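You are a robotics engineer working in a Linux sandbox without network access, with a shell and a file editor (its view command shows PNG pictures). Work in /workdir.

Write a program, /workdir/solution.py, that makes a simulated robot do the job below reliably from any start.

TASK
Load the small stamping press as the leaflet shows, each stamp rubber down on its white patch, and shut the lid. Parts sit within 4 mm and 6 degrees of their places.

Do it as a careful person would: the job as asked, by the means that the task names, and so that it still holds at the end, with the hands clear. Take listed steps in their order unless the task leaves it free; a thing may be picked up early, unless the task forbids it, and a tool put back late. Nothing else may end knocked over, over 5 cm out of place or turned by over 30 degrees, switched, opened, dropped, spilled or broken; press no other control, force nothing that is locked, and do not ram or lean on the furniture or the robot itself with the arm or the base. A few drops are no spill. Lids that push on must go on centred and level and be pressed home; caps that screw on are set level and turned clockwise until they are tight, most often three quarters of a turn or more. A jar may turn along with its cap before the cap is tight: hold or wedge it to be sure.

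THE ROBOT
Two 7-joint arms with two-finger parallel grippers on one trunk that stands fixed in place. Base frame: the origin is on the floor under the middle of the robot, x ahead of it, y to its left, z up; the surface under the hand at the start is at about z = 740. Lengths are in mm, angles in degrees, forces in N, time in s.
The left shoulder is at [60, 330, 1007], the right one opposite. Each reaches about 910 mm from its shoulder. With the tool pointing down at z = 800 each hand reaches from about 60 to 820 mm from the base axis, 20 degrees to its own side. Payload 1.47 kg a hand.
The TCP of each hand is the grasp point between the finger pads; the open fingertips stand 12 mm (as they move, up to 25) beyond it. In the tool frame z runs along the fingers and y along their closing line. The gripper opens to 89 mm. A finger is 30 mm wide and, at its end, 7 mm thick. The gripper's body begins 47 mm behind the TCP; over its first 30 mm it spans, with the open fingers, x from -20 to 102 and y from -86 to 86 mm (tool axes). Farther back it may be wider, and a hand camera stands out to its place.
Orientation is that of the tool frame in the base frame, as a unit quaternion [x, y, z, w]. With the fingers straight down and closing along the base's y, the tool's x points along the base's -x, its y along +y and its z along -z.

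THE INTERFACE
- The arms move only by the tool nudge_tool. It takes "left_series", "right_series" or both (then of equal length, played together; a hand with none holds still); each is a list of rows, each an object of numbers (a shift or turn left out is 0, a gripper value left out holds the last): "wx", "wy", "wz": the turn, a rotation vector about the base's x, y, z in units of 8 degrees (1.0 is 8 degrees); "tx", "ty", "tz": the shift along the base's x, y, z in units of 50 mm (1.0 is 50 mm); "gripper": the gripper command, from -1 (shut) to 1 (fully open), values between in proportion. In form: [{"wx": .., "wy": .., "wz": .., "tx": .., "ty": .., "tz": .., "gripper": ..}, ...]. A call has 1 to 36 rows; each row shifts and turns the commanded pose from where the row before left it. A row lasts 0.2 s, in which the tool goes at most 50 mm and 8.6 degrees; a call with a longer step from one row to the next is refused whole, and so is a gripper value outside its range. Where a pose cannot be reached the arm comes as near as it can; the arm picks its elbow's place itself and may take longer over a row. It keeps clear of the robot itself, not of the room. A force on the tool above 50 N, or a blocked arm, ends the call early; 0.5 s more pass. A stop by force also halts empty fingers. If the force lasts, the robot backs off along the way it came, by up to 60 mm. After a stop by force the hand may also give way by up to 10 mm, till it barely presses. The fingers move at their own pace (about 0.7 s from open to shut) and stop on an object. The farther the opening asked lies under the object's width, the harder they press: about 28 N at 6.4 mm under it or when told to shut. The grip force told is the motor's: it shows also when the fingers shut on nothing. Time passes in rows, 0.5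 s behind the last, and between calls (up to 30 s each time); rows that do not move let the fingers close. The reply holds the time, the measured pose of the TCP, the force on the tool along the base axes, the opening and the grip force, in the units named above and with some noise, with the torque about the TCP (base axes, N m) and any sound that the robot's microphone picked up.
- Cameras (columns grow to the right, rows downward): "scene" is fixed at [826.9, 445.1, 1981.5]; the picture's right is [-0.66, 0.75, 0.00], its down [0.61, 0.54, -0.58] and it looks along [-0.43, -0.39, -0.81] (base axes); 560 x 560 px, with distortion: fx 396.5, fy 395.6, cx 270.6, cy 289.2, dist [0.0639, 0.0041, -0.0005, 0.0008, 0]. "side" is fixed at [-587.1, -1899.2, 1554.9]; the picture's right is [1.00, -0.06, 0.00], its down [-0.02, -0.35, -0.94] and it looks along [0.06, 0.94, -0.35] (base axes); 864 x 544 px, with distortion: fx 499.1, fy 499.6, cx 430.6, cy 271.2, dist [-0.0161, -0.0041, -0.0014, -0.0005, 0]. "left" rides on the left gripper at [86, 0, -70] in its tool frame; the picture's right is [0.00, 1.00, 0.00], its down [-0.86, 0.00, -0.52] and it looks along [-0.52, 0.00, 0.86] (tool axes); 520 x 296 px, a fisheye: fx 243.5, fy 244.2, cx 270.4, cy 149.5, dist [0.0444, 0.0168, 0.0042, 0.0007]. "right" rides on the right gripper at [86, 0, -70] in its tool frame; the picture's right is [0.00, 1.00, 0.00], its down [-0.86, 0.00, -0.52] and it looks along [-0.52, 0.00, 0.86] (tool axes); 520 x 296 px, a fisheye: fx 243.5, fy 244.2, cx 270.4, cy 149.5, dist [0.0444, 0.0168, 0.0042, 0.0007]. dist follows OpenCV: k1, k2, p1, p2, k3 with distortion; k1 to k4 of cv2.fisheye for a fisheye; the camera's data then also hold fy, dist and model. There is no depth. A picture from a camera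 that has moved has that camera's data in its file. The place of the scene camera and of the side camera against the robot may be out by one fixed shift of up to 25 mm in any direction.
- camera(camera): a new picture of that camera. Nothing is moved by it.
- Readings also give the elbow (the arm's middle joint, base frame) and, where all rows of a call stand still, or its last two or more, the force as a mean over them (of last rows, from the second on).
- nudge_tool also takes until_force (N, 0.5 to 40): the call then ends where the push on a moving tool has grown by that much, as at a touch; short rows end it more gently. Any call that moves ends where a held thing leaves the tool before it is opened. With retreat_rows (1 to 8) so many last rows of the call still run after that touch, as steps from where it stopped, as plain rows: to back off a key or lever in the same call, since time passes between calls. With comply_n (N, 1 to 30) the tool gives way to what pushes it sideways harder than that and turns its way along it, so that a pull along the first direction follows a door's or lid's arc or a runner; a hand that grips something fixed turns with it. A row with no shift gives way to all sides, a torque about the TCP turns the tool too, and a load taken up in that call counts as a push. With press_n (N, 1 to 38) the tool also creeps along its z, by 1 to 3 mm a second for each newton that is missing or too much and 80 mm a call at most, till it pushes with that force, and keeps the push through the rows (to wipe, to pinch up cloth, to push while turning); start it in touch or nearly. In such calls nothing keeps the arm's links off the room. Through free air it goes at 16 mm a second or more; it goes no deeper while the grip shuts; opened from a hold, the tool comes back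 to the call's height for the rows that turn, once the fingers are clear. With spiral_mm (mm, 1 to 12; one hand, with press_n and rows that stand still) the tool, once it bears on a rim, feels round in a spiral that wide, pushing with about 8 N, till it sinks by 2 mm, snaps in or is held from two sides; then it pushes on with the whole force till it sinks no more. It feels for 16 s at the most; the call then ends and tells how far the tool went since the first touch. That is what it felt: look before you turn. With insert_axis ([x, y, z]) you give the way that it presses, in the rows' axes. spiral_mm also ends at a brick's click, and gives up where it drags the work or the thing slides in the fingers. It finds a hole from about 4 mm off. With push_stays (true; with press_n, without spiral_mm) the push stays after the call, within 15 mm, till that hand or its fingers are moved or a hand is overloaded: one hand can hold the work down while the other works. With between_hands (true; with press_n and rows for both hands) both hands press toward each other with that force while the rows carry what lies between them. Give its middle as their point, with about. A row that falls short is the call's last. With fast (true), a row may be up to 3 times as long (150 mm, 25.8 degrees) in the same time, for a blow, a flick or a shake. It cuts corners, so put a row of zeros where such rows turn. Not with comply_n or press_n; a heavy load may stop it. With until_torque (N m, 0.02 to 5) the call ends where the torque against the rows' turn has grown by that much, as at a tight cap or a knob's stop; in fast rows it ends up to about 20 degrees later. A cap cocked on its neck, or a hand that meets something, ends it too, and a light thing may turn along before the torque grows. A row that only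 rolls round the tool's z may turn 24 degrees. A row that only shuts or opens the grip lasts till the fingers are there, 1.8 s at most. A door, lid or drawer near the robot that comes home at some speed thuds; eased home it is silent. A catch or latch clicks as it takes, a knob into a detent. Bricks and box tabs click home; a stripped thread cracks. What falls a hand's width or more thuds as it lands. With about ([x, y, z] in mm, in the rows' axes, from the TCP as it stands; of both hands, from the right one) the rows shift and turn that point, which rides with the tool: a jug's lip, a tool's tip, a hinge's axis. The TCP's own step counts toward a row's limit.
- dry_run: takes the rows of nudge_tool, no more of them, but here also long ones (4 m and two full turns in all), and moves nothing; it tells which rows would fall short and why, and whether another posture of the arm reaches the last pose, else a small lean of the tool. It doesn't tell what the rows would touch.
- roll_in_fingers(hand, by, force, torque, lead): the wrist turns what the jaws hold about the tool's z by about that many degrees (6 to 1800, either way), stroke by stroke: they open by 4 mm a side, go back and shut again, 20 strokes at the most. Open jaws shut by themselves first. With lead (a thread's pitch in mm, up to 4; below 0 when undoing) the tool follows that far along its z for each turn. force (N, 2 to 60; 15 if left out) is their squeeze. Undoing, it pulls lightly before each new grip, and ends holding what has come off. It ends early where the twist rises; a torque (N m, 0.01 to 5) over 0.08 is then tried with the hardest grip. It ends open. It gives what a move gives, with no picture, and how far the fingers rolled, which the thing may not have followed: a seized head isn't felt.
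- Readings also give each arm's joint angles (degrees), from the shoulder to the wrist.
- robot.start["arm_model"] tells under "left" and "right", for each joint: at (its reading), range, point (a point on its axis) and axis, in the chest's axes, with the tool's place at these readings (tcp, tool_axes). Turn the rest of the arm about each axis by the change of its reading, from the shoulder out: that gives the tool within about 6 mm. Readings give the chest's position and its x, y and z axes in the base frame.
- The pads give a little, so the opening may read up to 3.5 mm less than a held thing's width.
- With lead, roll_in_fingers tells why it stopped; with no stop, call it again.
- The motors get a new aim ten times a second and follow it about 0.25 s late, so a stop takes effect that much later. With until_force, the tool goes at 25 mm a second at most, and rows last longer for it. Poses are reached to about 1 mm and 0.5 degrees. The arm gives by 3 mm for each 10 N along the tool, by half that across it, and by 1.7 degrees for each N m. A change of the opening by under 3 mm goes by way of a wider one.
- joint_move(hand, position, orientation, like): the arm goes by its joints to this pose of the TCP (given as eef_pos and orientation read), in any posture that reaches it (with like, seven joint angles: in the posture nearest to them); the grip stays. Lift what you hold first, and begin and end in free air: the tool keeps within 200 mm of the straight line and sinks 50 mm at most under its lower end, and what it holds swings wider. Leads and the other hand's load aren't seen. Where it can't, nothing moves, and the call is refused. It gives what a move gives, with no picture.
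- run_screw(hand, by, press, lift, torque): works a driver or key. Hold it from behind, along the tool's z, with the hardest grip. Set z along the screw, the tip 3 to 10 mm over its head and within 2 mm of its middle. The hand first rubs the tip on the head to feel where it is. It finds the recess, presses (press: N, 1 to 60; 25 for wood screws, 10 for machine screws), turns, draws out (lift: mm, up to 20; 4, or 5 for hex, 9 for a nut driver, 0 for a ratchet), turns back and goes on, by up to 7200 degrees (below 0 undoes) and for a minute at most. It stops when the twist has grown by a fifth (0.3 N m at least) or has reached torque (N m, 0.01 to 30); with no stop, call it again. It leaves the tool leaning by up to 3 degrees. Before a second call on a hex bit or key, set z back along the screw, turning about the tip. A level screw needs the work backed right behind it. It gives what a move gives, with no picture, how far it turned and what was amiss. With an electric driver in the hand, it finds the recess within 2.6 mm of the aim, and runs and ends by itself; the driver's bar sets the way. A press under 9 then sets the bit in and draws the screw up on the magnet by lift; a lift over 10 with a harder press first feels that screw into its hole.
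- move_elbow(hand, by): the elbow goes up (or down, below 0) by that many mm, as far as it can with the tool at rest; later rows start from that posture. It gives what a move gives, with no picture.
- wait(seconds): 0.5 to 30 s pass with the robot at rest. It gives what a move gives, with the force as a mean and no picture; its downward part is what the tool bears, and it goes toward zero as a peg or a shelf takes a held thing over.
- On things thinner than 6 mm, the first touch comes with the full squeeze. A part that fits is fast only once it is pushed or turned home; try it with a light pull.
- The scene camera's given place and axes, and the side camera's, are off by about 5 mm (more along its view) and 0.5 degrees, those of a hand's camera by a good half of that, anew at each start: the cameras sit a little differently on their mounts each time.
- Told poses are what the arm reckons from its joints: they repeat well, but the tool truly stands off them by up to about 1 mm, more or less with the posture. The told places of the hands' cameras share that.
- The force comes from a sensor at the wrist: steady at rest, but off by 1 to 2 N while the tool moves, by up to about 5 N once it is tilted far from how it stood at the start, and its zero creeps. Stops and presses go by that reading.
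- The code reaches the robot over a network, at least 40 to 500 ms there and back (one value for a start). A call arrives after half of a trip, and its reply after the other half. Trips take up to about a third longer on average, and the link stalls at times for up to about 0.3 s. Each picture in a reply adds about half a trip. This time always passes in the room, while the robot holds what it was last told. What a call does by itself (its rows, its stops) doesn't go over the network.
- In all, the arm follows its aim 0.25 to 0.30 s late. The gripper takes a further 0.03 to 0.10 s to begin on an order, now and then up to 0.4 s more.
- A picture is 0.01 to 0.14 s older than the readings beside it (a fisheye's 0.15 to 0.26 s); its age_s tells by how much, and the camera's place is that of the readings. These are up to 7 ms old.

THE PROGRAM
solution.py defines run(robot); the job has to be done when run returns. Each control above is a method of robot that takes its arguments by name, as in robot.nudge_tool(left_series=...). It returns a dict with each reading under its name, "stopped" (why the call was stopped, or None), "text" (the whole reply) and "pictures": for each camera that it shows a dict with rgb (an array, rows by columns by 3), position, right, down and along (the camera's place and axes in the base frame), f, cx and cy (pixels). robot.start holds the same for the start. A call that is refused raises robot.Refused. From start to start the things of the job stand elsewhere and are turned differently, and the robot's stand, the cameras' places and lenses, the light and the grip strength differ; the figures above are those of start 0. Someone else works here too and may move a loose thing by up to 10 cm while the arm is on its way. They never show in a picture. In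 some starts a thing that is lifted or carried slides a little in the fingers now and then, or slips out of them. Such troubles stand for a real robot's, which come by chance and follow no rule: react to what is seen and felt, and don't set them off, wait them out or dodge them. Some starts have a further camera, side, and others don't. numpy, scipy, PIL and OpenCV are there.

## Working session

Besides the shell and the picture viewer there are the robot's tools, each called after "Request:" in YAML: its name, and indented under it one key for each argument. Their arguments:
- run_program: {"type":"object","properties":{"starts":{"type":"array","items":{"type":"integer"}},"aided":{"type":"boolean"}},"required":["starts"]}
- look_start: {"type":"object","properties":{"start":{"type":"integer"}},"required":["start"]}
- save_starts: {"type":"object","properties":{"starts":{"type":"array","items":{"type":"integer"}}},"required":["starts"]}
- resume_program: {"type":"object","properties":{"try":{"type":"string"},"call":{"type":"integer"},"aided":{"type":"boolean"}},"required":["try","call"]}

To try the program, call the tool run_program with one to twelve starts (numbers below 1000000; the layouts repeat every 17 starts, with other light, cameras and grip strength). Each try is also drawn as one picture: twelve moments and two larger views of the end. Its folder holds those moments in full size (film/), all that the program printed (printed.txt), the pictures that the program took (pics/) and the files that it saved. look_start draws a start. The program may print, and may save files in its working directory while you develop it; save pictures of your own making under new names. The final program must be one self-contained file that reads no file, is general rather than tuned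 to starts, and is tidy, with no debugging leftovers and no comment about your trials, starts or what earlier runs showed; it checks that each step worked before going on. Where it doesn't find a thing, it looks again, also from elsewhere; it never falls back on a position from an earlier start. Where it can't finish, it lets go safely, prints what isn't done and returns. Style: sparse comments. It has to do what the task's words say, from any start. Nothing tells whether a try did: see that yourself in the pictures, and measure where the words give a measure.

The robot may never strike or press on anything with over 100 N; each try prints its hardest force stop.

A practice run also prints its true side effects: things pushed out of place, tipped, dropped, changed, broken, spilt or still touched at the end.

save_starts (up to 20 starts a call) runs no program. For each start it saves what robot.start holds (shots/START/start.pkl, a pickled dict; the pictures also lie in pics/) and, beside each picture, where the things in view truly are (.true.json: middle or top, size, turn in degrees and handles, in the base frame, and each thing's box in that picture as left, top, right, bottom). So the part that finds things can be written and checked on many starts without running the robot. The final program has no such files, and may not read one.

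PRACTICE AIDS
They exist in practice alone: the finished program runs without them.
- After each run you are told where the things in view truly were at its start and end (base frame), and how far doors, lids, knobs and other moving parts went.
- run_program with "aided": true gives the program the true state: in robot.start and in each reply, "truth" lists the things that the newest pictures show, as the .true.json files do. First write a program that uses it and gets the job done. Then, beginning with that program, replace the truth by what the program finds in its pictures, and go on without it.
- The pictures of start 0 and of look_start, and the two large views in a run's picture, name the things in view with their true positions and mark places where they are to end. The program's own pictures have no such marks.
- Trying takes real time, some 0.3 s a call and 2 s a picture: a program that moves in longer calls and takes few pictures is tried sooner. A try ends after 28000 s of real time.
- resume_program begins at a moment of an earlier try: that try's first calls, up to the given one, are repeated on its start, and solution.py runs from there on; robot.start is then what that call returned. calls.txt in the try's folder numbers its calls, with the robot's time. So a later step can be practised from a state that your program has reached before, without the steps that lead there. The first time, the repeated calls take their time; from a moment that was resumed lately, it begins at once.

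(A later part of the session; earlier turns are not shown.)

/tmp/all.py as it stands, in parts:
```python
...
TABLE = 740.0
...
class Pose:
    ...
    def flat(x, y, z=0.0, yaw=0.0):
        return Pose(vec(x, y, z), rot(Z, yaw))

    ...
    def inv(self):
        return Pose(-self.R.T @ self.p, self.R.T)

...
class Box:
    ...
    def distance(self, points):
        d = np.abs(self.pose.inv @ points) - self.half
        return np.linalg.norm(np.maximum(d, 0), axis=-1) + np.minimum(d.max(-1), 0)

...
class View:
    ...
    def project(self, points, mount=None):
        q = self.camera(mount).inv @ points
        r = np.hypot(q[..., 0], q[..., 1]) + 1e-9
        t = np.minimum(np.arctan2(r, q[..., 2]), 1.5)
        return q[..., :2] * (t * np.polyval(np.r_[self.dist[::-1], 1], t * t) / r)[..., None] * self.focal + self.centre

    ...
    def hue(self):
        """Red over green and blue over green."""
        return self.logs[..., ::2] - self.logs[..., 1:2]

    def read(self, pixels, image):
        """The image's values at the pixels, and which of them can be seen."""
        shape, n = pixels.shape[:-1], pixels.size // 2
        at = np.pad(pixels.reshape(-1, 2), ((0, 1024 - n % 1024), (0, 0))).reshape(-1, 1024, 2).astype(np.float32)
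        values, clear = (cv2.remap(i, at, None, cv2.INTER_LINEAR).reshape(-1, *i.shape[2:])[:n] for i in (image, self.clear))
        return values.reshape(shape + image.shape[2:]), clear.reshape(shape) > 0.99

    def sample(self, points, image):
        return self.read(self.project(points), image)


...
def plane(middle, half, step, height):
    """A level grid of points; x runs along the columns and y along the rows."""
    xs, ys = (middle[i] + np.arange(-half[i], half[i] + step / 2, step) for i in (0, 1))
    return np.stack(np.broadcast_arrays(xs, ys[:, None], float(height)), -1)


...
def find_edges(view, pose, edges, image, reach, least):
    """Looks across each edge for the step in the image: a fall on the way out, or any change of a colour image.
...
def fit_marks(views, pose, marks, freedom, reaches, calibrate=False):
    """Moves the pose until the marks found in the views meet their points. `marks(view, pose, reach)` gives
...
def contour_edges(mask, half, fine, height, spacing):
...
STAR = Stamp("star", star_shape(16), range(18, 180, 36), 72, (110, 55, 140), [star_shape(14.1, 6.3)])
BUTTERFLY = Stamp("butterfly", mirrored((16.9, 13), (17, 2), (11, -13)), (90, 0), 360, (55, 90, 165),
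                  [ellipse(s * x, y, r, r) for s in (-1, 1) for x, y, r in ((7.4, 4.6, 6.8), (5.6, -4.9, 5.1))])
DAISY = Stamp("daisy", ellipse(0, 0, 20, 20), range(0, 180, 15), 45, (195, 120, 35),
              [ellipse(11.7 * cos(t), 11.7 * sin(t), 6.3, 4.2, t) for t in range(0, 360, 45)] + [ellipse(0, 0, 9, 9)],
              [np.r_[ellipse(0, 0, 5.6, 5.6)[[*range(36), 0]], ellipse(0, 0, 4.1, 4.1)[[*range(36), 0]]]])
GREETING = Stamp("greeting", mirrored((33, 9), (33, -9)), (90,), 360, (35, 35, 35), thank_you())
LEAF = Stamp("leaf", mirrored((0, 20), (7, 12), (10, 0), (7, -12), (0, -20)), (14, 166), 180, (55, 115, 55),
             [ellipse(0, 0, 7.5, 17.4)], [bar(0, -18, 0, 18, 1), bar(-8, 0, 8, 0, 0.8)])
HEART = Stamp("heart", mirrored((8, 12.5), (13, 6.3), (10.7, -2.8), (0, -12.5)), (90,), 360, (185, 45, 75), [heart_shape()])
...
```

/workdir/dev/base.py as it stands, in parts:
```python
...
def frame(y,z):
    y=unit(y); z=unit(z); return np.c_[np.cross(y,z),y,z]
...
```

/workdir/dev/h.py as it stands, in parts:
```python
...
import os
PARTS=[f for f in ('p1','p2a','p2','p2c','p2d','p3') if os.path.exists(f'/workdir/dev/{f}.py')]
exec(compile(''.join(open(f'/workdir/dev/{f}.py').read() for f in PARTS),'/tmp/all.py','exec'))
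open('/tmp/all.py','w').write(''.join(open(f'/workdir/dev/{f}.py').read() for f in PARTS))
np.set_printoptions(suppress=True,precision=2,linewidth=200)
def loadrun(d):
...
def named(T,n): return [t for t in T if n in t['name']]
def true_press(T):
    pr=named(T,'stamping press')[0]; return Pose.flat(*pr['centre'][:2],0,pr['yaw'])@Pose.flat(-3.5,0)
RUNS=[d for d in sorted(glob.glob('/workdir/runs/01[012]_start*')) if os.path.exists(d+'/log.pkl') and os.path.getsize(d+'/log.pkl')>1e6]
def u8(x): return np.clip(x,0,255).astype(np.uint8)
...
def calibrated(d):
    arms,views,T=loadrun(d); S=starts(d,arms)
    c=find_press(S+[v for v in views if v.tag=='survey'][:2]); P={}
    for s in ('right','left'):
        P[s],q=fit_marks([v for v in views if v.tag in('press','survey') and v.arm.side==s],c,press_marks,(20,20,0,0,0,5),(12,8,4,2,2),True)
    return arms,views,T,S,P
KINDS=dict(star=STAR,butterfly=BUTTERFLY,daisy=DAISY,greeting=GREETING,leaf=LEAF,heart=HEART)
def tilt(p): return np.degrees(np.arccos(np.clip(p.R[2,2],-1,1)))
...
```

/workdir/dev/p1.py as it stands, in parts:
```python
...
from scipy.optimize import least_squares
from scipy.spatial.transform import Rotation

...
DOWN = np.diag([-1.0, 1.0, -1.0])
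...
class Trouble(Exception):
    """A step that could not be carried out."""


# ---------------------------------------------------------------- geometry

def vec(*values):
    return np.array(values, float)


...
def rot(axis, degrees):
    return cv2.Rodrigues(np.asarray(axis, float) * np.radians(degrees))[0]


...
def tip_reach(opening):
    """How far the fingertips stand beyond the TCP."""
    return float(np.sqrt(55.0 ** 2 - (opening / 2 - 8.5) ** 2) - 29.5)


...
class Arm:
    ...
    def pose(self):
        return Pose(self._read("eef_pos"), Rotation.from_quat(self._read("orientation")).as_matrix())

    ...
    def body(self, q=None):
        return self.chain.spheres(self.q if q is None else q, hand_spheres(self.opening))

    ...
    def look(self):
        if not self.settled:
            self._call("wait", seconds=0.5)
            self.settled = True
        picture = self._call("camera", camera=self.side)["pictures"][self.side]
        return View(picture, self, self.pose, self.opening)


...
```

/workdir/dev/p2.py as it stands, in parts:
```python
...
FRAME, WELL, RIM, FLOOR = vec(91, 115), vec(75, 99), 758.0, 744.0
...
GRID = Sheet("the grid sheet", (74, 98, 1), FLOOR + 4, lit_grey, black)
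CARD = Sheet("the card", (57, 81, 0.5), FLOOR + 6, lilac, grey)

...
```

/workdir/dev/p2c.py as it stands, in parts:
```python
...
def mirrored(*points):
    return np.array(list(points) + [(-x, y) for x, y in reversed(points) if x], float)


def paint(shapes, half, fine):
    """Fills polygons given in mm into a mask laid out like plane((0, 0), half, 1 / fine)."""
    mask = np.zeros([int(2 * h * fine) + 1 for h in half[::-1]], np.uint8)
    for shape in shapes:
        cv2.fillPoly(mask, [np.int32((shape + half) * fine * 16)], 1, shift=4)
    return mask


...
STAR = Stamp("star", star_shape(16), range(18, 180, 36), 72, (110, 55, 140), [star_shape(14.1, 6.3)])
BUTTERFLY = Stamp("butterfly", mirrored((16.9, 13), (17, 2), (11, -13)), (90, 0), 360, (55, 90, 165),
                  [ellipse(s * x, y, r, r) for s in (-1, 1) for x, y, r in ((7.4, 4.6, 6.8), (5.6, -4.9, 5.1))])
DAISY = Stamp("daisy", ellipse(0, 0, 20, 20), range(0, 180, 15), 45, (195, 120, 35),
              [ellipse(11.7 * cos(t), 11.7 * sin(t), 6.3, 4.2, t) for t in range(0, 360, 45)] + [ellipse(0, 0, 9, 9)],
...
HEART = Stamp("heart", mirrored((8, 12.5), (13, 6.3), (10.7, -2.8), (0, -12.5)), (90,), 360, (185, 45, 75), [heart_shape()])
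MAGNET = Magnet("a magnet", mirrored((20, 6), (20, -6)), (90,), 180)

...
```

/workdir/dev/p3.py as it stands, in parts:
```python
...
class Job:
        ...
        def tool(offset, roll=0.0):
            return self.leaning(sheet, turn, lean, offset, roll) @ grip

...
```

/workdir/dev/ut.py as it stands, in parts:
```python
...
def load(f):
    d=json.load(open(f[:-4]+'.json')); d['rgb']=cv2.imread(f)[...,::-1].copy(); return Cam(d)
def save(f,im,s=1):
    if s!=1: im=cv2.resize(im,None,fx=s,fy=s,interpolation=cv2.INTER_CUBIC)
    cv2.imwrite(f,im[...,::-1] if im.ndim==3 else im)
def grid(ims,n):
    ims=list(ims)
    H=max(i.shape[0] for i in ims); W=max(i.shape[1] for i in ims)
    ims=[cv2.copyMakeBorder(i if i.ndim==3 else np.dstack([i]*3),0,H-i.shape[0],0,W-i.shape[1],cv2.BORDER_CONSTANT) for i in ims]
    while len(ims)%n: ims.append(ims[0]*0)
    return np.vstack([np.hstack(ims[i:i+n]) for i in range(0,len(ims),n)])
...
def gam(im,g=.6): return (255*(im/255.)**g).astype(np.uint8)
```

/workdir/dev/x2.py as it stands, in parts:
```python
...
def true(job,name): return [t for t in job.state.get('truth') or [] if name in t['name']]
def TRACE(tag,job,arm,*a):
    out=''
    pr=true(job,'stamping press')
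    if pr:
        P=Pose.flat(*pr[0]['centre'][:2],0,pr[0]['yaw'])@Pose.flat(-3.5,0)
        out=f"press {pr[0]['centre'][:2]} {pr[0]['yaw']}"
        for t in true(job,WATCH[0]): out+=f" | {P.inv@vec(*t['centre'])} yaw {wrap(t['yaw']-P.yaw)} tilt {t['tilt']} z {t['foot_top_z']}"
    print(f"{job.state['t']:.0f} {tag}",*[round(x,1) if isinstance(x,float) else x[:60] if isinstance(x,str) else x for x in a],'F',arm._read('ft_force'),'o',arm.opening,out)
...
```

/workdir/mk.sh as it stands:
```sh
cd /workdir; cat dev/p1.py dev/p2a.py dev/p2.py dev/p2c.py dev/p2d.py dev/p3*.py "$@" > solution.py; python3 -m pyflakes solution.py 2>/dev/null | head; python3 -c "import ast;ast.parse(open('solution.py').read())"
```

View /workdir/v/a.png

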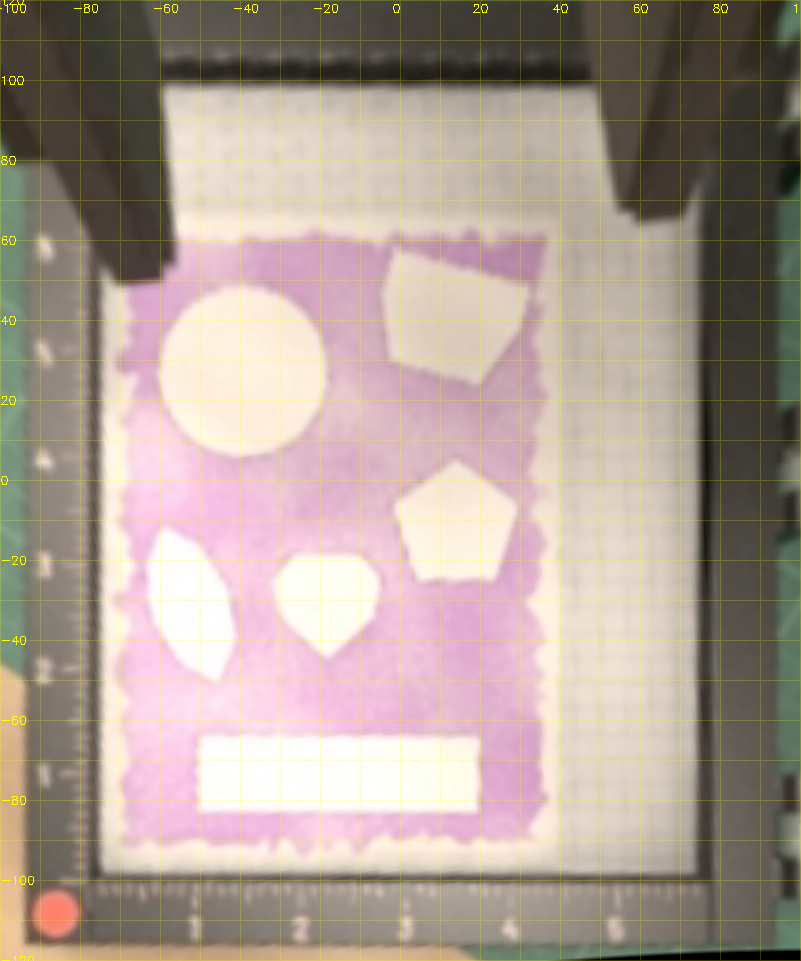

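```bash
cd /workdir && cat > /tmp/a.py <<'E'
exec(open('/workdir/dev/h.py').read())
from ut import ruled
arms,views,T=loadrun('runs/012_start17')
v=views[-1]; v.arm.mount,v.arm.gain=v.extra
P,sh=fit_marks([v],Pose.flat(486.1,11.6,0,121.46),press_marks,(10,10,0,0,0,4),(6,3,2))
G={DAISY:(-39.5,27,0),BUTTERFLY:(12,40.5,-15),STAR:(14,-12,0),HEART:(-18.7,-30,0),LEAF:(-53,-30.5,20),GREETING:(-16,-73,0)}
for k,g in G.items():
  for m in (0.5,1,1.5):
    mask=cv2.dilate(k.body,cv2.getStructuringElement(cv2.MORPH_ELLIPSE,(int(16*m)+1,)*2))
    e=contour_edges(mask,k.half[0],8,0,1.5)
    def marks(view,pose,reach): return [find_edges(view,pose,e,-view.hue.min(-1),reach,0.03)]
    p,s=fit_marks([v],P@Pose.flat(g[0],g[1],750,g[2]),marks,(5,5,0,0,0,5),(6,3,2,2))
    pts,pix,n,_=marks(v,p,2)[0]
    miss=((v.project(p@pts)-pix)*n).sum(1)
    q=P.inv@p; print(k.name,m,q.p[:2]-(-17.7,-15.1),round(q.yaw,1),round(s,2),np.abs(miss).mean().round(2))
# the card's own edges
pts=P@plane((0,0),(100,120),0.25,750); im,seen=v.sample(pts,v.rgb)
xs=np.arange(-100,100.1,.25); ys=np.arange(-120,120.1,.25)
pr=im[(ys>-85)&(ys<55)].mean(0); print([(x,*pr[i].round()) for i,x in enumerate(xs) if 36<x<44 and i%2==0])
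pr=im[:,(xs>-50)&(xs<30)].mean(1); print([(x,*pr[i].round()) for i,x in enumerate(ys) if (62<x<70 or -100<x<-92) and i%2==0])
E
python3 /tmp/a.py | sed 's/np.float[0-9]*//g'
```

```text
the daisy stamp 0.5 [-21.42  41.85] 0.9 0.79 0.64
the daisy stamp 1 [-21.62  42.66] -0.5 1.0 0.28
the daisy stamp 1.5 [-21.72  42.72] 3.4 1.0 0.22
the butterfly stamp 0.5 [29.72 55.44] -14.3 0.99 0.41
the butterfly stamp 1 [29.75 55.49] -14.6 0.99 0.15
the butterfly stamp 1.5 [29.64 55.67] -16.0 0.95 0.52
the star stamp 0.5 [31.72  3.89] 0.1 1.0 0.23
the star stamp 1 [31.72  4.07] 0.2 0.98 0.35
the star stamp 1.5 [31.27  4.67] -0.4 0.71 0.82
the heart stamp 0.5 [ -0.73 -16.44] 0.2 1.0 0.15
the heart stamp 1 [ -0.58 -16.54] 3.8 0.96 0.58
the heart stamp 1.5 [ -1.97 -17.06] -3.7 0.59 0.8
the leaf stamp 0.5 [-34.95 -15.78] 19.7 1.0 0.21
the leaf stamp 1 [-35.02 -15.7 ] 19.7 0.98 0.55
the leaf stamp 1.5 [-36.43 -14.96] 24.0 0.59 0.43
the greeting stamp 0.5 [  0.47 -58.32] -0.1 0.89 0.09
the greeting stamp 1 [  3.31 -58.21] -0.2 0.89 0.51
the greeting stamp 1.5 [  2.48 -57.46] -0.0 0.6 0.95
[((36.5), (233.0), (210.0), (196.0)), ((37.0), (234.0), (213.0), (196.0)), ((37.5), (235.0), (215.0), (196.0)), ((38.0), (234.0), (215.0), (195.0)), ((38.5), (233.0), (215.0), (194.0)), ((39.0), (230.0), (212.0), (192.0)), ((39.5), (225.0), (207.0), (188.0)), ((40.0), (220.0), (202.0), (184.0)), ((40.5), (215.0), (198.0), (181.0)), ((41.0), (212.0), (196.0), (179.0)), ((41.5), (211.0), (195.0), (179.0)), ((42.0), (210.0), (194.0), (179.0)), ((42.5), (208.0), (193.0), (178.0)), ((43.0), (207.0), (192.0), (177.0)), ((43.5), (206.0), (190.0), (176.0))]
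[((-99.5), (87.0), (77.0), (69.0)), ((-99.0), (103.0), (93.0), (84.0)), ((-98.5), (133.0), (122.0), (112.0)), ((-98.0), (165.0), (154.0), (142.0)), ((-97.5), (191.0), (178.0), (166.0)), ((-97.0), (207.0), (193.0), (178.0)), ((-96.5), (218.0), (202.0), (186.0)), ((-96.0), (227.0), (210.0), (193.0)), ((-95.5), (235.0), (217.0), (198.0)), ((-95.0), (240.0), (221.0), (202.0)), ((-94.5), (243.0), (224.0), (204.0)), ((-94.0), (246.0), (225.0), (207.0)), ((-93.5), (248.0), (227.0), (210.0)), ((-93.0), (250.0), (229.0), (213.0)), ((-92.5), (251.0), (229.0), (216.0)), ((62.5), (228.0), (201.0), (192.0)), ((63.0), (231.0), (206.0), (193.0)), ((63.5), (232.0), (209.0), (194.0)), ((64.0), (233.0), (211.0), (193.0)), ((64.5), (232.0), (211.0), (193.0)), ((65.0), (230.0), (211.0), (192.0)), ((65.5), (227.0), (209.0), (189.0)), ((66.0), (224.0), (206.0), (187.0)), ((66.5), (220.0), (202.0), (184.0)), ((67.0), (215.0), (198.0), (181.0)), ((67.5), (212.0), (195.0), (178.0)), ((68.0), (209.0), (193.0), (177.0)), ((68.5), (207.0), (191.0), (175.0)), ((69.0), (206.0), (190.0), (175.0)), ((69.5), (205.0), (190.0), (175.0))]
```

```bash
cd /workdir && cat > dev/lay.py <<'E'
import json
def layout(s):
    T={}
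    for f in sorted(glob.glob(f'/workdir/shots/{s}/pics/*.true.json')):
        d=json.load(open(f)); d=d if isinstance(d,list) else d.get('things',d)
        for t in d: T.setdefault((t['name'],tuple(t['centre'])),t)
    return list(T.values())
E
cat > /tmp/a.py <<'E'
exec(open('/workdir/dev/h.py').read()); exec(open('dev/lay.py').read())
print([ (t['name'],t['size']) for t in layout(0)])
for s in range(17):
    T=layout(s); P=true_press(T); b=named(T,'stamp board')[0]; B=Box(Pose.flat(*b['centre'][:2],0,b['yaw']),(b['size'][0]/2,b['size'][1]/2,9999))
    lid=Box(P@Pose.flat(96+91,0),(91,115,9999)); tab=Box(P@Pose.flat(96+194,0),(9,24,9999))
    out=f"{s:2d} P{P.p[:2].round()} {P.yaw:.0f} B{b['centre'][:2]} {b['yaw']:.0f}\n   "
    for t in named(T,'teal magnet')+named(T,'rubber'):
        M=Pose.flat(*t['centre'],t['yaw']); c=M@(np.array([(x,y,0) for x in (-1,0,1) for y in (-1,1)])*np.array(t['size'])/2)
        dl=min(lid.distance(c).min(),tab.distance(c).min()); db=B.distance(c)
        if 'magnet' in t['name']: out+=f" m({t['centre'][0]:.0f},{t['centre'][1]:.0f},{t['centre'][2]:.0f})t{t['tilt']}"+(f" b{db.min():.0f}..{db.max():.0f}" if db.min()<14 and db.max()>-3 else '')+(f" LID{dl:.0f}" if dl<30 else '')+';'
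        elif dl<30: out+=f" {t['name'][:5]} LID{dl:.0f};"
    print(out)
E
python3 /tmp/a.py
```

```text
Traceback (most recent call last):
  File "/tmp/a.py", line 2, in <module>
    print([ (t['name'],t['size']) for t in layout(0)])
                       ~^^^^^^^^
KeyError: 'size'
```

```bash
cd /workdir && ls shots/0 shots/0/pics; head -c 900 shots/0/pics/000_scene.true.json; cat show_truth.py | head -20
```

```text
shots/0:
pics
start.pkl

shots/0/pics:
000_left.json
000_left.png
000_left.true.json
000_right.json
000_right.png
000_right.true.json
000_scene.json
000_scene.png
000_scene.true.json
000_side.json
000_side.png
000_side.true.json
{"time_s": 0.0, "things": [{"name": "small stamping press", "centre": [484.0, 15.0, 749.0], "size": [189.0, 230.0, 18.0], "yaw": 122.0, "tilt": 0, "foot_top_z": [740.0, 758.0], "box": [206, 335, 275, 409]}, {"name": "daisy rubber stamp", "centre": [695.0, 362.0, 752.0], "size": [40.0, 40.0, 8.0], "yaw": 90.0, "tilt": 180, "foot_top_z": [748.0, 756.0], "box": [272, 494, 287, 511]}, {"name": "butterfly rubber stamp", "centre": [695.0, 298.0, 752.0], "size": [34.0, 26.0, 8.0], "yaw": 90.0, "tilt": 180, "foot_top_z": [748.0, 756.0], "box": [254, 478, 268, 494]}, {"name": "star rubber stamp", "centre": [697.0, 234.0, 752.0], "size": [30.0, 29.0, 8.0], "yaw": 90.0, "tilt": 180, "foot_top_z": [748.0, 756.0], "box": [241, 462, 251, 474]}, {"name": "leaf rubber stamp", "centre": [628.0, 370.0, 752.0], "size": [20.0, 40.0, 8.0], "yaw": 90.0, "tilt": 180, "foot_top_z": [748.0, 756.0], "box": [292, import json,glob,sys
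for s in range(17):
    th={}
    L=[]
    for c in ['scene','left','right','side']:
        try: d=json.load(open(f'shots/{s}/pics/000_{c}.true.json'))
        except: continue
        for t in d['things']:
            k=(t['name'],tuple(t['centre']))
            th[k]=t
    print('== start',s, json.load(open(f'shots/{s}/pics/000_scene.json'))['position'])
    for k,t in th.items():
        print('  ',{a:b for a,b in t.items() if a not in('box','foot_top_z')}.values().__repr__()[12:-1])
```

```bash
cd /workdir && sed -i "s/T.setdefault((t\['name'\],tuple(t\['centre'\])),t)/'size' in t and T.setdefault((t['name'],tuple(t['centre'])),t)/" dev/lay.py && python3 /tmp/a.py; python3 - <<'E'
import json,glob
for f in glob.glob('/workdir/shots/0/pics/*.true.json'):
    for t in json.load(open(f))['things']:
        if 'size' not in t: print(t)
E
```

```text
[('small stamping press', [189.0, 230.0, 18.0]), ('daisy rubber stamp', [40.0, 40.0, 8.0]), ('butterfly rubber stamp', [34.0, 26.0, 8.0]), ('star rubber stamp', [30.0, 29.0, 8.0]), ('leaf rubber stamp', [20.0, 40.0, 8.0]), ('heart rubber stamp', [26.0, 25.0, 8.0]), ('greeting rubber stamp', [66.0, 18.0, 8.0]), ('teal magnet', [40.0, 12.0, 8.0]), ('teal magnet', [40.0, 12.0, 8.0]), ('teal magnet', [40.0, 12.0, 8.0]), ('teal magnet', [40.0, 12.0, 8.0]), ('lilac card panel', [114.0, 162.0, 1.0]), ('magnetic grid sheet', [148.0, 196.0, 2.0]), ('thick foam pad', [148.0, 196.0, 4.0]), ('stamp board', [210.0, 250.0, 8.0])]
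 0 P[486.  12.] 122 B[610.0, 300.0] -90
    m(599,461,744)t0; m(710,146,744)t0; m(531,409,751)t20 b-16..24; m(775,287,744)t0;
 1 P[654.   8.] 151 B[660.0, 300.0] -90
    m(695,438,744)t0; m(804,289,744)t0 b12..26; m(511,317,744)t0 b3..45; m(562,440,744)t0;
{'name': 'small press lid', 'centre': [384.0, 176.0, 760.0], 'handles': [[333.0, 259.0, 763.0]], 'moves': 'turns', 'axis': [-0.85, -0.53, 0.0], 'pivot': [435.0, 94.0, 759.0], 'now': 178.0, 'shut_open': [0.0, 178.0], 'box': [604, 259, 647, 282]}
{'name': 'small press lid', 'centre': [384.0, 176.0, 760.0], 'handles': [[333.0, 259.0, 763.0]], 'moves': 'turns', 'axis': [-0.85, -0.53, 0.0], 'pivot': [435.0, 94.0, 759.0], 'now': 178.0, 'shut_open': [0.0, 178.0], 'box': [263, 343, 331, 417]}
{'name': 'small press lid', 'centre': [384.0, 176.0, 760.0], 'handles': [[333.0, 259.0, 763.0]], 'moves': 'turns', 'axis': [-0.85, -0.53, 0.0], 'pivot': [435.0, 94.0, 759.0], 'now': 178.0, 'shut_open': [0.0, 178.0], 'box': [359, -75, 514, 135]}
{'name': 'small press lid', 'centre': [384.0, 176.0, 760.0], 'handles': [[333.0, 259.0, 763.0]], 'moves': 'turns', 'axis': [-0.85, -0.53, 0.0], 'pivot': [435.0, 94.0, 759.0], 'now': 178.0, 'shut_open': [0.0, 178.0], 'box': [113, -66, 317, 140]}Traceback (most recent call last):
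  File "/tmp/a.py", line 4, in <module>
    T=layout(s); P=true_press(T); b=named(T,'stamp board')[0]; B=Box(Pose.flat(*b['centre'][:2],0,b['yaw']),(b['size'][0]/2,b['size'][1]/2,9999))
                                    ~~~~~~~~~~~~~~~~~~~~~~^^^
IndexError: list index out of range
```

```bash
cd /workdir && sed -i "s/b=named(T,'stamp board')\[0\]/b=(named(T,'stamp board')+[dict(centre=[0,0,0],yaw=0,size=[1,1,1])])[0]/" /tmp/a.py && python3 /tmp/a.py | tail -n +2
```

```text
 0 P[486.  12.] 122 B[610.0, 300.0] -90
    m(599,461,744)t0; m(710,146,744)t0; m(531,409,751)t20 b-16..24; m(775,287,744)t0;
 1 P[654.   8.] 151 B[660.0, 300.0] -90
    m(695,438,744)t0; m(804,289,744)t0 b12..26; m(511,317,744)t0 b3..45; m(562,440,744)t0;
 2 P[616. -45.] 89 B[0, 0] 0
    m(712,426,744)t0; m(765,394,744)t0; m(779,452,744)t0; m(459,56,744)t0 LID27; star  LID-12; greet LID-17;
 3 P[503. -28.] 129 B[0, 0] 0
    m(472,434,744)t0; m(580,421,744)t0; m(698,106,744)t0; m(438,375,744)t0;
 4 P[582. -96.] 160 B[0, 0] 0
    m(490,216,744)t0; m(818,175,744)t0; m(596,347,744)t0; m(520,339,744)t0;
 5 P[678. -70.] -90 B[0, 0] 0
    m(707,355,744)t0; m(523,306,744)t0; m(800,170,746)t90; m(552,90,751)t19;
 6 P[550.  -5.] 92 B[660.0, 350.0] -90
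    m(619,321,752)t0 LID29; m(682,517,744)t0; m(581,487,744)t0 b11..53; m(699,99,744)t0 LID27; greet LID13;
 7 P[611. -36.] 171 B[610.0, 350.0] -90
    m(525,260,752)t0; m(384,363,744)t0; m(450,225,744)t0; m(452,85,744)t0 LID-42;
 8 P[525. -33.] 114 B[0, 0] 0
    m(761,440,744)t0; m(723,46,744)t0; m(721,110,744)t0; m(678,143,744)t0;
 9 P[554.  68.] -73 B[0, 0] 0
    m(444,241,744)t0; m(684,503,744)t0; m(831,427,744)t0; m(530,455,750)t22;
10 P[405.  -3.] 79 B[0, 0] 0
    m(446,206,744)t0 LID-77; m(755,360,744)t0; m(460,282,744)t0 LID-8; m(384,310,744)t0 LID5;
11 P[ 590. -176.] 165 B[0, 0] 0
    m(493,320,752)t0; m(452,63,744)t0; m(643,127,748)t12; m(766,303,744)t0;
12 P[607. -27.] 148 B[660.0, 300.0] -90
    m(685,167,744)t0 b7..49; m(825,398,744)t0; m(524,368,749)t16 b-8..30; m(395,282,744)t0;
13 P[591. -40.] 122 B[0, 0] 0
    m(706,423,746)t90; m(385,241,744)t0 LID29; m(475,304,744)t0; m(606,445,744)t0;
14 P[518. -60.] 106 B[610.0, 300.0] -90
    m(432,222,744)t0 LID-9; m(757,315,744)t0 b5..39; m(552,287,752)t0; m(489,284,752)t0 b-21..13;
15 P[ 562. -160.] 82 B[610.0, 200.0] -90
    m(801,213,744)t0; m(538,250,752)t0; m(698,320,749)t13 b-5..35; m(467,241,746)t90 b9..27; star  LID15; greet LID0;
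16 P[447. -68.] 74 B[610.0, 250.0] -90
    m(594,246,752)t0; m(645,-36,744)t0; m(539,395,744)t0; m(637,137,749)t22 b-6..22 LID-8; greet LID-6;
```

```bash
cd /workdir && cat dev/e4.py | cut -c1-220; cat runs/009_start0/printed.txt | cut -c1-200 | tail -32
```

```text
def run(robot):
    state,room,L,R=setup(robot)
    T={t['name']:t for t in robot.start['truth']}
    pr=T['small stamping press']; P=Pose.flat(*pr['centre'][:2],0,pr['yaw'])@Pose.flat(-3.5,0)
    room['rack']=Box(Pose.flat(620,-360,820),(200,180,80))
    def go(a,pose,tag):
        plan=a.plan([pose],a.opening)
        if plan is None: print(tag,'unreachable'); return False
        t=state['t']; a.travel(pose,plan[1]); print(tag,np.round(plan[1]),np.round(a.q-plan[1]),round(state['t']-t,1)); 
        if tag!='park': snap(a,tag)
        return True
    try:
        go(L,PARK['left'],'park')
        for a,spots in ((R,[((540,-160,1120),90),((560,-180,1120),-90)]),(L,[((580,150,1100),90),((560,400,1100),-90)])):
            for eye,yaw in spots: go(a,eye_pose(eye,yaw,10),'survey')
            az=heading(P.p-a.chain.shoulder)
            for k,(dyaw,h) in enumerate(((55,200),(140,270),(220,200),(305,270))):
                for back in (0,40,80,120,160):
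                    d=rot(Z,az+dyaw)@X
                    eye=P.p+Z*(758+h)-d*h*0.3-rot(Z,az)@X*back
                    pose=eye_pose(eye,az+dyaw,10)
                    if a.plan([pose],89) is not None: go(a,pose,'press'); break
                else: print('no view',k)
            go(a,PARK[a.side],'park')
    finally:
        dump('log.pkl',dict(log=LOG,truth=robot.start['truth']))
170 [335.9, 254.4, 811.8] F[-0.3, -0.8, -1.1] T[0.14, -0.04, -0.1] op 48.0 gf 2.8 q[  31   42   29  100   44   34 -107] ['hardest press of base, trunk or arm so far: 73 N', 'stops so far: 2'] 170.2
160 [340.1, 247.5, 844.7] F[-1.0, -1.0, -1.0] T[0.16, -0.03, -0.13] op 48.0 gf 3.4 q[  30   38   30  101   44   37 -104] ['hardest press of base, trunk or arm so far: 73 N', 'stops so far: 2'] 160.5
150 [343.9, 240.4, 864.1] F[-0.7, -0.9, -0.5] T[0.16, -0.06, -0.19] op 48.0 gf 2.7 q[  28   35   30  102   44   39 -104] ['hardest press of base, trunk or arm so far: 73 N', 'stops so far: 2', 'stoppe
140 [358.0, 217.7, 905.6] F[-2.6, -1.6, -0.5] T[0.13, -0.06, -0.17] op 48.0 gf 2.6 q[  25   29   30  103   43   45 -102] ['hardest press of base, trunk or arm so far: 73 N', 'stops so far: 2'] 140.5
130 [369.9, 198.3, 929.7] F[-2.3, -2.2, -1.0] T[0.11, -0.03, -0.16] op 48.0 gf 2.9 q[  22   26   30  103   43   49 -102] ['hardest press of base, trunk or arm so far: 73 N', 'stops so far: 2'] 131.0
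120 [384.7, 174.7, 950.1] F[-2.6, -2.1, -0.9] T[0.17, -0.05, -0.17] op 48.0 gf 2.6 q[  19   23   29  104   43   53 -102] ['hardest press of base, trunk or arm so far: 73 N', 'stops so far: 2'] 120.9
110 [400.9, 148.5, 965.4] F[-2.9, -2.2, -0.4] T[0.11, -0.05, -0.16] op 48.0 gf 2.5 q[  16   20   28  104   42   58 -104] ['hardest press of base, trunk or arm so far: 73 N', 'stops so far: 2'] 111.1
100 [418.5, 120.4, 974.7] F[-2.6, -1.8, 0.1] T[0.04, -0.05, -0.09] op 48.0 gf 2.6 q[  13   19   27  103   42   62 -105] ['hardest press of base, trunk or arm so far: 73 N', 'stops so far: 2'] 101.0
90 [428.5, 104.2, 977.2] F[-1.4, -1.5, -0.4] T[0.2, -0.1, -0.17] op 48.0 gf 2.7 q[  11   18   26  103   42   64 -106] ['hardest press of base, trunk or arm so far: 73 N', 'stops so far: 2', 'stopped i
80 [454.1, 62.8, 974.6] F[-4.0, -3.5, 0.7] T[0.11, -0.01, -0.11] op 48.0 gf 2.6 q[   7   19   24  102   41   68 -110] ['hardest press of base, trunk or arm so far: 73 N', 'stops so far: 2'] 81.2
70 [471.8, 34.6, 966.0] F[-3.5, -3.4, -0.1] T[0.11, 0.01, -0.08] op 48.0 gf 2.8 q[   5   20   23  102   40   70 -112] ['hardest press of base, trunk or arm so far: 73 N', 'stops so far: 2'] 71.1
60 [480.8, 20.4, 959.3] F[-0.7, -1.5, -0.7] T[0.11, -0.01, -0.08] op 48.0 gf 2.7 q[   4   21   22  101   39   71 -114] ['hardest press of base, trunk or arm so far: 73 N', 'stops so far: 2', 'stopped 
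50 [503.4, -16.3, 932.0] F[-4.3, -2.8, -1.8] T[0.14, -0.04, -0.11] op 48.0 gf 3.1 q[   1   24   21  101   38   72 -118] ['hardest press of base, trunk or arm so far: 73 N', 'stops so far: 2'] 50.6
40 [510.9, -28.1, 919.7] F[-0.4, -1.6, -0.8] T[0.13, -0.06, -0.06] op 48.0 gf 2.6 q[   0   26   20  100   37   72 -120] ['hardest press of base, trunk or arm so far: 73 N', 'stops so far: 2', 'stopped
30 [526.9, -53.5, 880.3] F[-3.2, -2.5, -0.7] T[0.09, -0.06, -0.08] op 48.0 gf 2.7 q[  -1   31   19   99   36   71 -124] ['hardest press of base, trunk or arm so far: 73 N', 'stops so far: 2'] 30.2
20 [534.8, -66.3, 849.5] F[-3.1, -3.5, -0.4] T[0.09, -0.07, -0.11] op 48.0 gf 3.3 q[  -2   34   18   98   35   69 -126] ['hardest press of base, trunk or arm so far: 73 N', 'stops so far: 2'] 20.0
10 [539.6, -74.1, 816.8] F[-4.0, -2.8, -1.2] T[0.15, -0.01, -0.11] op 48.0 gf 2.7 q[  -2   38   18   98   34   67 -128] ['hardest press of base, trunk or arm so far: 73 N', 'stops so far: 2'] 9.9
0 [541.7, -76.7, 782.4] F[-4.3, -3.3, -0.8] T[0.08, -0.01, -0.09] op 48.0 gf 2.8 q[  -2   42   17   97   34   64 -130] ['heard: thud', 'hardest press of base, trunk or arm so far: 73 N', 'stops so far
[541.7, -76.7, 782.3] F[-0.6, -1.2, 0.0] T[0.13, -0.06, -0.13] op 62.0 gf 0.2 q[  -2   42   17   97   34   64 -130] ['hardest press of base, trunk or arm so far: 73 N', 'stops so far: 2'] -0.5
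10 [539.9, -74.3, 815.9] F[-4.2, -3.2, -1.4] T[0.14, 0.0, -0.12] op 48.0 gf 2.5 q[  -2   38   18   98   34   66 -128] ['hardest press of base, trunk or arm so far: 73 N', 'stops so far: 2'] 9.5
20 [535.1, -66.3, 848.9] F[-4.0, -3.3, -1.0] T[0.12, -0.04, -0.14] op 48.0 gf 2.8 q[  -2   34   19   98   35   68 -126] ['hardest press of base, trunk or arm so far: 73 N', 'stops so far: 2'] 19.6
30 [527.2, -53.5, 880.2] F[-2.8, -2.1, -1.6] T[0.12, 0.03, -0.11] op 48.0 gf 2.9 q[  -2   31   20   99   36   70 -123] ['hardest press of base, trunk or arm so far: 73 N', 'stops so far: 2'] 30.0
40 [516.3, -36.3, 908.8] F[-3.0, -2.8, -1.4] T[0.13, -0.03, -0.14] op 48.0 gf 2.4 q[  -2   27   21  100   36   71 -120] ['hardest press of base, trunk or arm so far: 73 N', 'stops so far: 2'] 40.3
50 [503.9, -16.1, 932.2] F[-3.8, -3.2, -1.6] T[0.13, -0.02, -0.14] op 48.0 gf 2.9 q[   0   24   22  101   37   71 -118] ['hardest press of base, trunk or arm so far: 73 N', 'stops so far: 2'] 50.1
60 [488.5, 8.6, 951.8] F[-3.8, -3.0, -2.3] T[0.16, -0.05, -0.17] op 48.0 gf 3.1 q[   1   22   24  101   38   71 -115] ['hardest press of base, trunk or arm so far: 73 N', 'stops so far: 2'] 60.4
70 [472.0, 34.7, 965.7] F[-4.0, -3.8, -1.6] T[0.16, -0.04, -0.16] op 48.0 gf 2.8 q[   3   20   25  102   40   69 -112] ['hardest press of base, trunk or arm so far: 73 N', 'stops so far: 2'] 70.3
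80 [454.6, 63.3, 973.9] F[-3.4, -3.4, -3.0] T[0.17, -0.04, -0.15] op 48.0 gf 2.5 q[   5   19   27  103   40   67 -109] ['hardest press of base, trunk or arm so far: 73 N', 'stops so far: 2'] 80.5
90 [437.0, 92.0, 976.7] F[-3.1, -3.4, -2.4] T[0.14, -0.05, -0.1] op 48.0 gf 3.3 q[   8   19   28  103   41   64 -107] ['hardest press of base, trunk or arm so far: 73 N', 'stops so far: 2'] 90.3
90 90.4
released 90.3
92 92.5
released 178.0
```

```bash
cd /workdir && cat > /tmp/a.py <<'E'
exec(open('/workdir/dev/h.py').read())
ims=[]
for d in ('runs/010_start2','runs/011_start24','runs/011_start27','runs/011_start32'):
    arms,views,T,S,P=calibrated(d)
    V=[v for v in views if v.tag=='survey' and v.arm.side=='left']
    pts=plane((520,170),(330,370),1.5,TABLE+6)
    out=np.zeros(pts.shape,np.float32)
    for v in V[::-1]:
        im,seen=v.sample(pts,v.rgb); out[seen]=im[seen]
    ims.append(gam(u8(out),.8).transpose(1,0,2)[::-1,::-1])
save('v/a.png',grid(ims,2))
E
python3 /tmp/a.py
```

```text
(no output)
```

View /workdir/v/a.png

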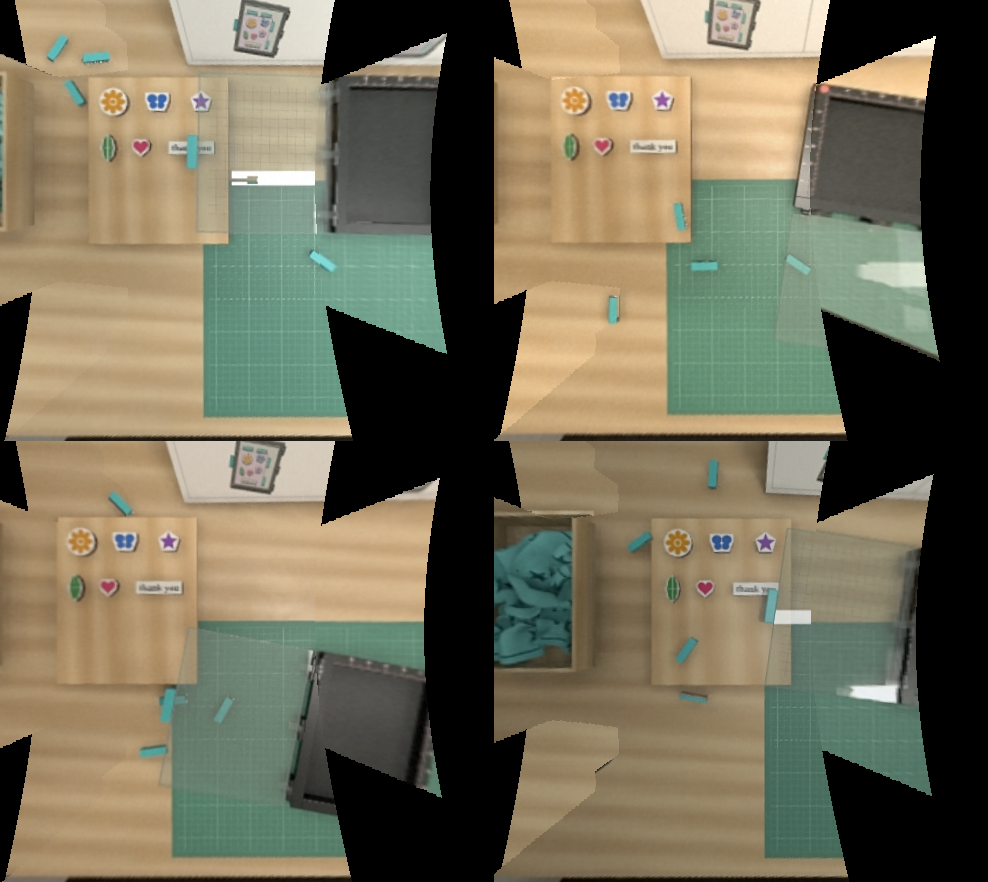

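```bash
cd /workdir && sed -n '/def run/,$p' runs/009_start0/solution.py | cut -c1-220; head -8 runs/009_start0/printed.txt | cut -c1-200; python3 - <<'E'
import pickle
d=pickle.load(open('/workdir/shots/0/start.pkl','rb')); print(d['arm_model']['left']['range']); print(d.keys())
E
tail -5 runs/012_start17/calls.txt | cut -c1-250
```

```text
def run(robot):
    b=Bot(robot); h='right'
    T={t['name']:t for t in robot.start['truth']}
    P=rot(Z,T['small stamping press']['yaw']); lid=T['small press lid']; piv=np.array(lid['pivot']); H=np.array(lid['handles'][0])
    d=P[:,0]; ax=P[:,1]
    b.move('left',[300,560,1050])
    z=unit(d-Z); x=unit(d+Z); R=np.c_[x,np.cross(z,x),z]
    g=H+d*2.5
    def tcp(g,w=48): return g-Z*5+x*15-z*tip(w)
    r=jmove(b,h,tcp(g)+Z*80,R); print(brief(b,h,r)); grip(b,h,62); b.look(h)
    r=jmove(b,'left',*aim(H-ax*160+[0,0,70]+d*30,H)); print(brief(b,'left',r)); b.look('left')
    r=b.move(h,tcp(g),R,step=5,until_force=3); print(brief(b,h,r)); b.look(h); b.look('left')
    r=grip(b,h,47); print(brief(b,h,r)); b.look(h); b.look('left')
    for a in list(range(8,178,10))+[178]:
        Q=rot(ax,-a)
        r=b.move(h,tcp(piv+Q@(g-piv)),R,step=8,turn=3,until_force=12); print(178-a,brief(b,h,r),truth(b,'lid')[0]['now'])
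        if a in (48,88,138,178): b.look(h)
    r=grip(b,h,62); print(brief(b,h,r),truth(b,'lid')[0]['now']); b.look(h)
    r=grip(b,h,47)
    for a in list(range(168,87,-10)):
        Q=rot(ax,-a)
        r=b.move(h,tcp(piv+Q@(g-piv)),R,step=8,turn=3,until_force=12); print(178-a,brief(b,h,r),truth(b,'lid')[0]['now'])
    for a in (88,86,84,81,78,73):
        Q=rot(ax,-a)
        r=b.move(h,tcp(piv+Q@(g-piv)),R,step=8,turn=3,until_force=12); print(178-a,truth(b,'lid')[0]['now'])
        r=grip(b,h,62); robot.wait(seconds=3); n=truth(b,'lid')[0]['now']; print('released',n)
        if abs(n-178+a)>4: break
        grip(b,h,47)
jmove err [-0.2 -0.1 -0.1]
[334.6, 256.1, 865.0] F[-0.6, -1.2, 0.0] T[0.13, -0.07, -0.13] op 88.8 gf 0.1 q[  32   36   28  100   44   38 -102] ['the left forearm leant on something, up to 18 N', 'stops so far: 1']
jmove err [-61.4 237.9 219.1]
[310.0, 532.2, 1045.2] F[0.0, 0.3, 0.0] T[-0.04, 0.0, 0.01] op 88.8 gf 0.1 q[  47  -68  -48  128  -46  105 -163] ['the left forearm leant on something, up to 73 N', 'hardest press of base, trunk or ar
[334.5, 256.7, 785.6] F[-0.7, -1.4, 0.2] T[0.13, -0.08, -0.14] op 62.0 gf 0.0 q[  32   46   29   99   45   32 -109] ['hardest press of base, trunk or arm so far: 73 N', 'stops so far: 2']
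[334.6, 256.3, 784.7] F[-0.3, -1.2, -0.1] T[0.19, -0.08, -0.16] op 48.0 gf 2.9 q[  32   46   29   99   45   31 -109] ['hardest press of base, trunk or arm so far: 73 N', 'stops so far: 2']
170 [335.9, 254.4, 811.8] F[-0.3, -0.8, -1.1] T[0.14, -0.04, -0.1] op 48.0 gf 2.8 q[  31   42   29  100   44   34 -107] ['hardest press of base, trunk or arm so far: 73 N', 'stops so far: 2'] 170.2
160 [340.1, 247.5, 844.7] F[-1.0, -1.0, -1.0] T[0.16, -0.03, -0.13] op 48.0 gf 3.4 q[  30   38   30  101   44   37 -104] ['hardest press of base, trunk or arm so far: 73 N', 'stops so far: 2'] 160.5
[[-175.0, 175.0], [-116.0, 118.0], [-175.0, 175.0], [-3.0, 181.0], [-175.0, 175.0], [-95.0, 178.0], [-175.0, 175.0]]
dict_keys(['stopped', 'text', 't', 'left_eef_pos', 'left_orientation', 'left_ft_force', 'left_torque', 'left_opening', 'left_gripper_force', 'left_joint angles', 'left_elbow', 'right_eef_pos', 'right_orientation', 'right_ft_force', 'right_torque', 'right_opening', 'right_gripper_force', 'right_joint angles', 'right_elbow', 'chest position', 'chest axes', 'pictures', 'arm_model'])
166 269.0 s nudge_tool
167 271.5 s nudge_tool
168 275.1 s joint_move
169 276.2 s wait
170 276.3 s camera
```

```bash
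cd /workdir && cp dev/p3.py dev/old_p3.py.bak && cat > dev/p2e.py <<'E'


# ---------------------------------------------------------------- where the small parts go and how they are held

CARD_TOP, CORNERED = 750.3, Pose.flat(*(CARD.half[:2] - WELL))
HINGE, LID_TOP, OPEN = vec(96, 0, 759), 766.0, 178.0
TAB, TAB_HALF = vec(-194, 0, 2.8), (7, 24, 4)


@dataclass(eq=False)
class Place:
    """Where a part belongs, measured from the middle of the card."""
    kind: Kind
    pose: Pose


PLACES = [Place(kind, Pose.flat(x, y, CARD_TOP + (3 if kind is MAGNET else 4), yaw)) for kind, x, y, yaw in (
    (MAGNET, -26, 88.3, 0), (MAGNET, 29.2, 88.3, 0), (MAGNET, 64.3, 45.2, 90), (MAGNET, 64.3, -44, 90),
    (STAR, 31.3, 3.7, 0), (BUTTERFLY, 29.4, 55.3, -15), (DAISY, -21.8, 42.4, 0),
    (GREETING, 2.2, -58.3, 0), (LEAF, -35.2, -15.9, 20), (HEART, -0.9, -16.3, 0))]
KINDS = list(dict.fromkeys(place.kind for place in PLACES))


@cache
def patch_edges():
    patches = [(place.pose @ np.pad(1.06 * place.kind.shape, ((0, 0), (0, 1))))[:, :2] for place in PLACES[4:]]
    return contour_edges(paint(patches, (90, 90), 8), 90, 8, CARD_TOP, 3)


def patch_marks(view, pose, reach):
    return [find_edges(view, pose, patch_edges(), -view.hue.min(-1), reach, 0.03)]


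class Column:
    """The room in and under a convex body."""

    def __init__(self, corners):
        self.sides, self.top = ConvexHull(corners[:, :2]).equations, corners[:, 2].max()

    def beside(self, points):
        return (points[..., :2] @ self.sides[:, :2].T + self.sides[:, 2]).max(-1)

    def distance(self, points):
        return np.maximum(self.beside(points), points[..., 2] - self.top).min()


@cache
def finger_points(opening):
    rings = [(x, y * thick, up) for up, thick in ((0, 7), (5, 7), (11, 13), (18, 13), (30, 16))
             for x in range(-15, 16, 3) for y in (0, 0.5, 1)]
    return np.array([(x, s * (opening / 2 + y), tip_reach(opening) - up) for x, y, up in rings for s in (-1, 1)])


def lowest_corner(R, opening):
    """The point between the fingertips' lowest corners, in the tool frame."""
    return vec(-15 * np.sign(R[2, 0].round(3)), 0, tip_reach(opening))


@dataclass
class Grip:
    tool: Pose
    width: float
    cost: float


@dataclass(eq=False)
class Part:
    kind: Kind
    pose: Pose
    score: float = 1.0
    blocked: tuple = ()

    @property
    def on_side(self):
        return abs(self.pose.R[2, 1]) > 0.7

    def corners(self, pose=None):
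        return (pose or self.pose) @ np.array([(*xy, z) for xy in self.kind.shape for z in (-4, 4)])

    def grip(self, closing, lean=0.0, offset=0.0):
        """The fingers close along that direction, lean about it and end 2 mm above the part's foot."""
        resting = Pose(np.zeros(3), rot(X, 90 * np.sign(self.pose.R[2, 1]) * self.on_side))
        corners, level = self.corners(resting), rot(Z, closing - 90)
        R, span = level @ rot(Y, lean) @ DOWN, corners @ level[:, 1]
        corner = lowest_corner(R, np.ptp(span))
        p = level @ vec(offset, (span.max() + span.min()) / 2, 0) - R @ (corner * (min(1, abs(lean) / 35), 1, 1))
        p[2] = corners[:, 2].min() + 2 - R[2] @ corner
        cost = abs(lean) / 12 + abs(offset) / 9 + (self.kind is MAGNET and closing % 180 == 0) * 2
        return Grip(resting.inv @ Pose(p, R), round(np.ptp(span)), cost)

    def grips(self):
        return [self.grip(closing + turn, lean, offset) for closing in self.kind.grips for turn in (0, 180)
                for lean, offset in ((0, 0), (0, -9), (0, 9), (-15, 0), (15, 0), (-30, 0), (30, 0), (-42, 0), (42, 0))]


@dataclass
class Move:
    arm: Arm
    q: np.ndarray
    grip: Grip
    turn: Pose
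    opening: float
    height: float


def carried(take, put, grip, height):
    """Tool poses for a carry with the part's middle at that height."""
    return [tool + Z * (height - (tool @ grip.tool.inv).p[2]) for tool in (take, put)]
E
python3 - <<'E'
import re
s=open('/workdir/dev/p1.py').read()
s=s.replace("from scipy.spatial.transform","from scipy.spatial import ConvexHull\nfrom scipy.spatial.transform")
s=s.replace('''    """A step that could not be carried out."""
''','''    """A step that could not be carried out."""


class Miss(Trouble):
    """A try that failed and may be repeated after a new look."""
''')
open('/workdir/dev/p1.py','w').write(s)
s=open('/workdir/dev/p2c.py').read()
s=s.replace('mirrored((20, 6), (20, -6)), (90,), 180)','mirrored((20, 6), (20, -6)), (90, 0), 180)').replace('(11, -13)), (90, 0), 360','(11, -13)), (90,), 360').replace("range(0, 180, 15), 45","range(0, 180, 30), 45")
open('/workdir/dev/p2c.py','w').write(s)
s=open('/workdir/dev/p2.py').read()
s=s.replace("(57, 81, 0.5), FLOOR + 6,","(57, 81, 0.5), FLOOR + 5.5,")
open('/workdir/dev/p2.py','w').write(s)
s=open('/workdir/dev/h.py').read()
s=s.replace("'p2d','p3')","'p2d','p2e','p3','p3b','p3c')").replace("KINDS=dict","NAMED=dict").replace("01[012]_start","01[01]_start")
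s=s.replace("np.set_printoptions","def TRACE(*a): pass\nnp.set_printoptions")
open('/workdir/dev/h.py','w').write(s)
E
sed -i 's#dev/p2d.py dev/p3#dev/p2d.py dev/p2e.py dev/p3#' mk.sh; cat mk.sh
```

```text
cd /workdir; cat dev/p1.py dev/p2a.py dev/p2.py dev/p2c.py dev/p2d.py dev/p2e.py dev/p3*.py "$@" > solution.py; python3 -m pyflakes solution.py 2>/dev/null | head; python3 -c "import ast;ast.parse(open('solution.py').read())"
```

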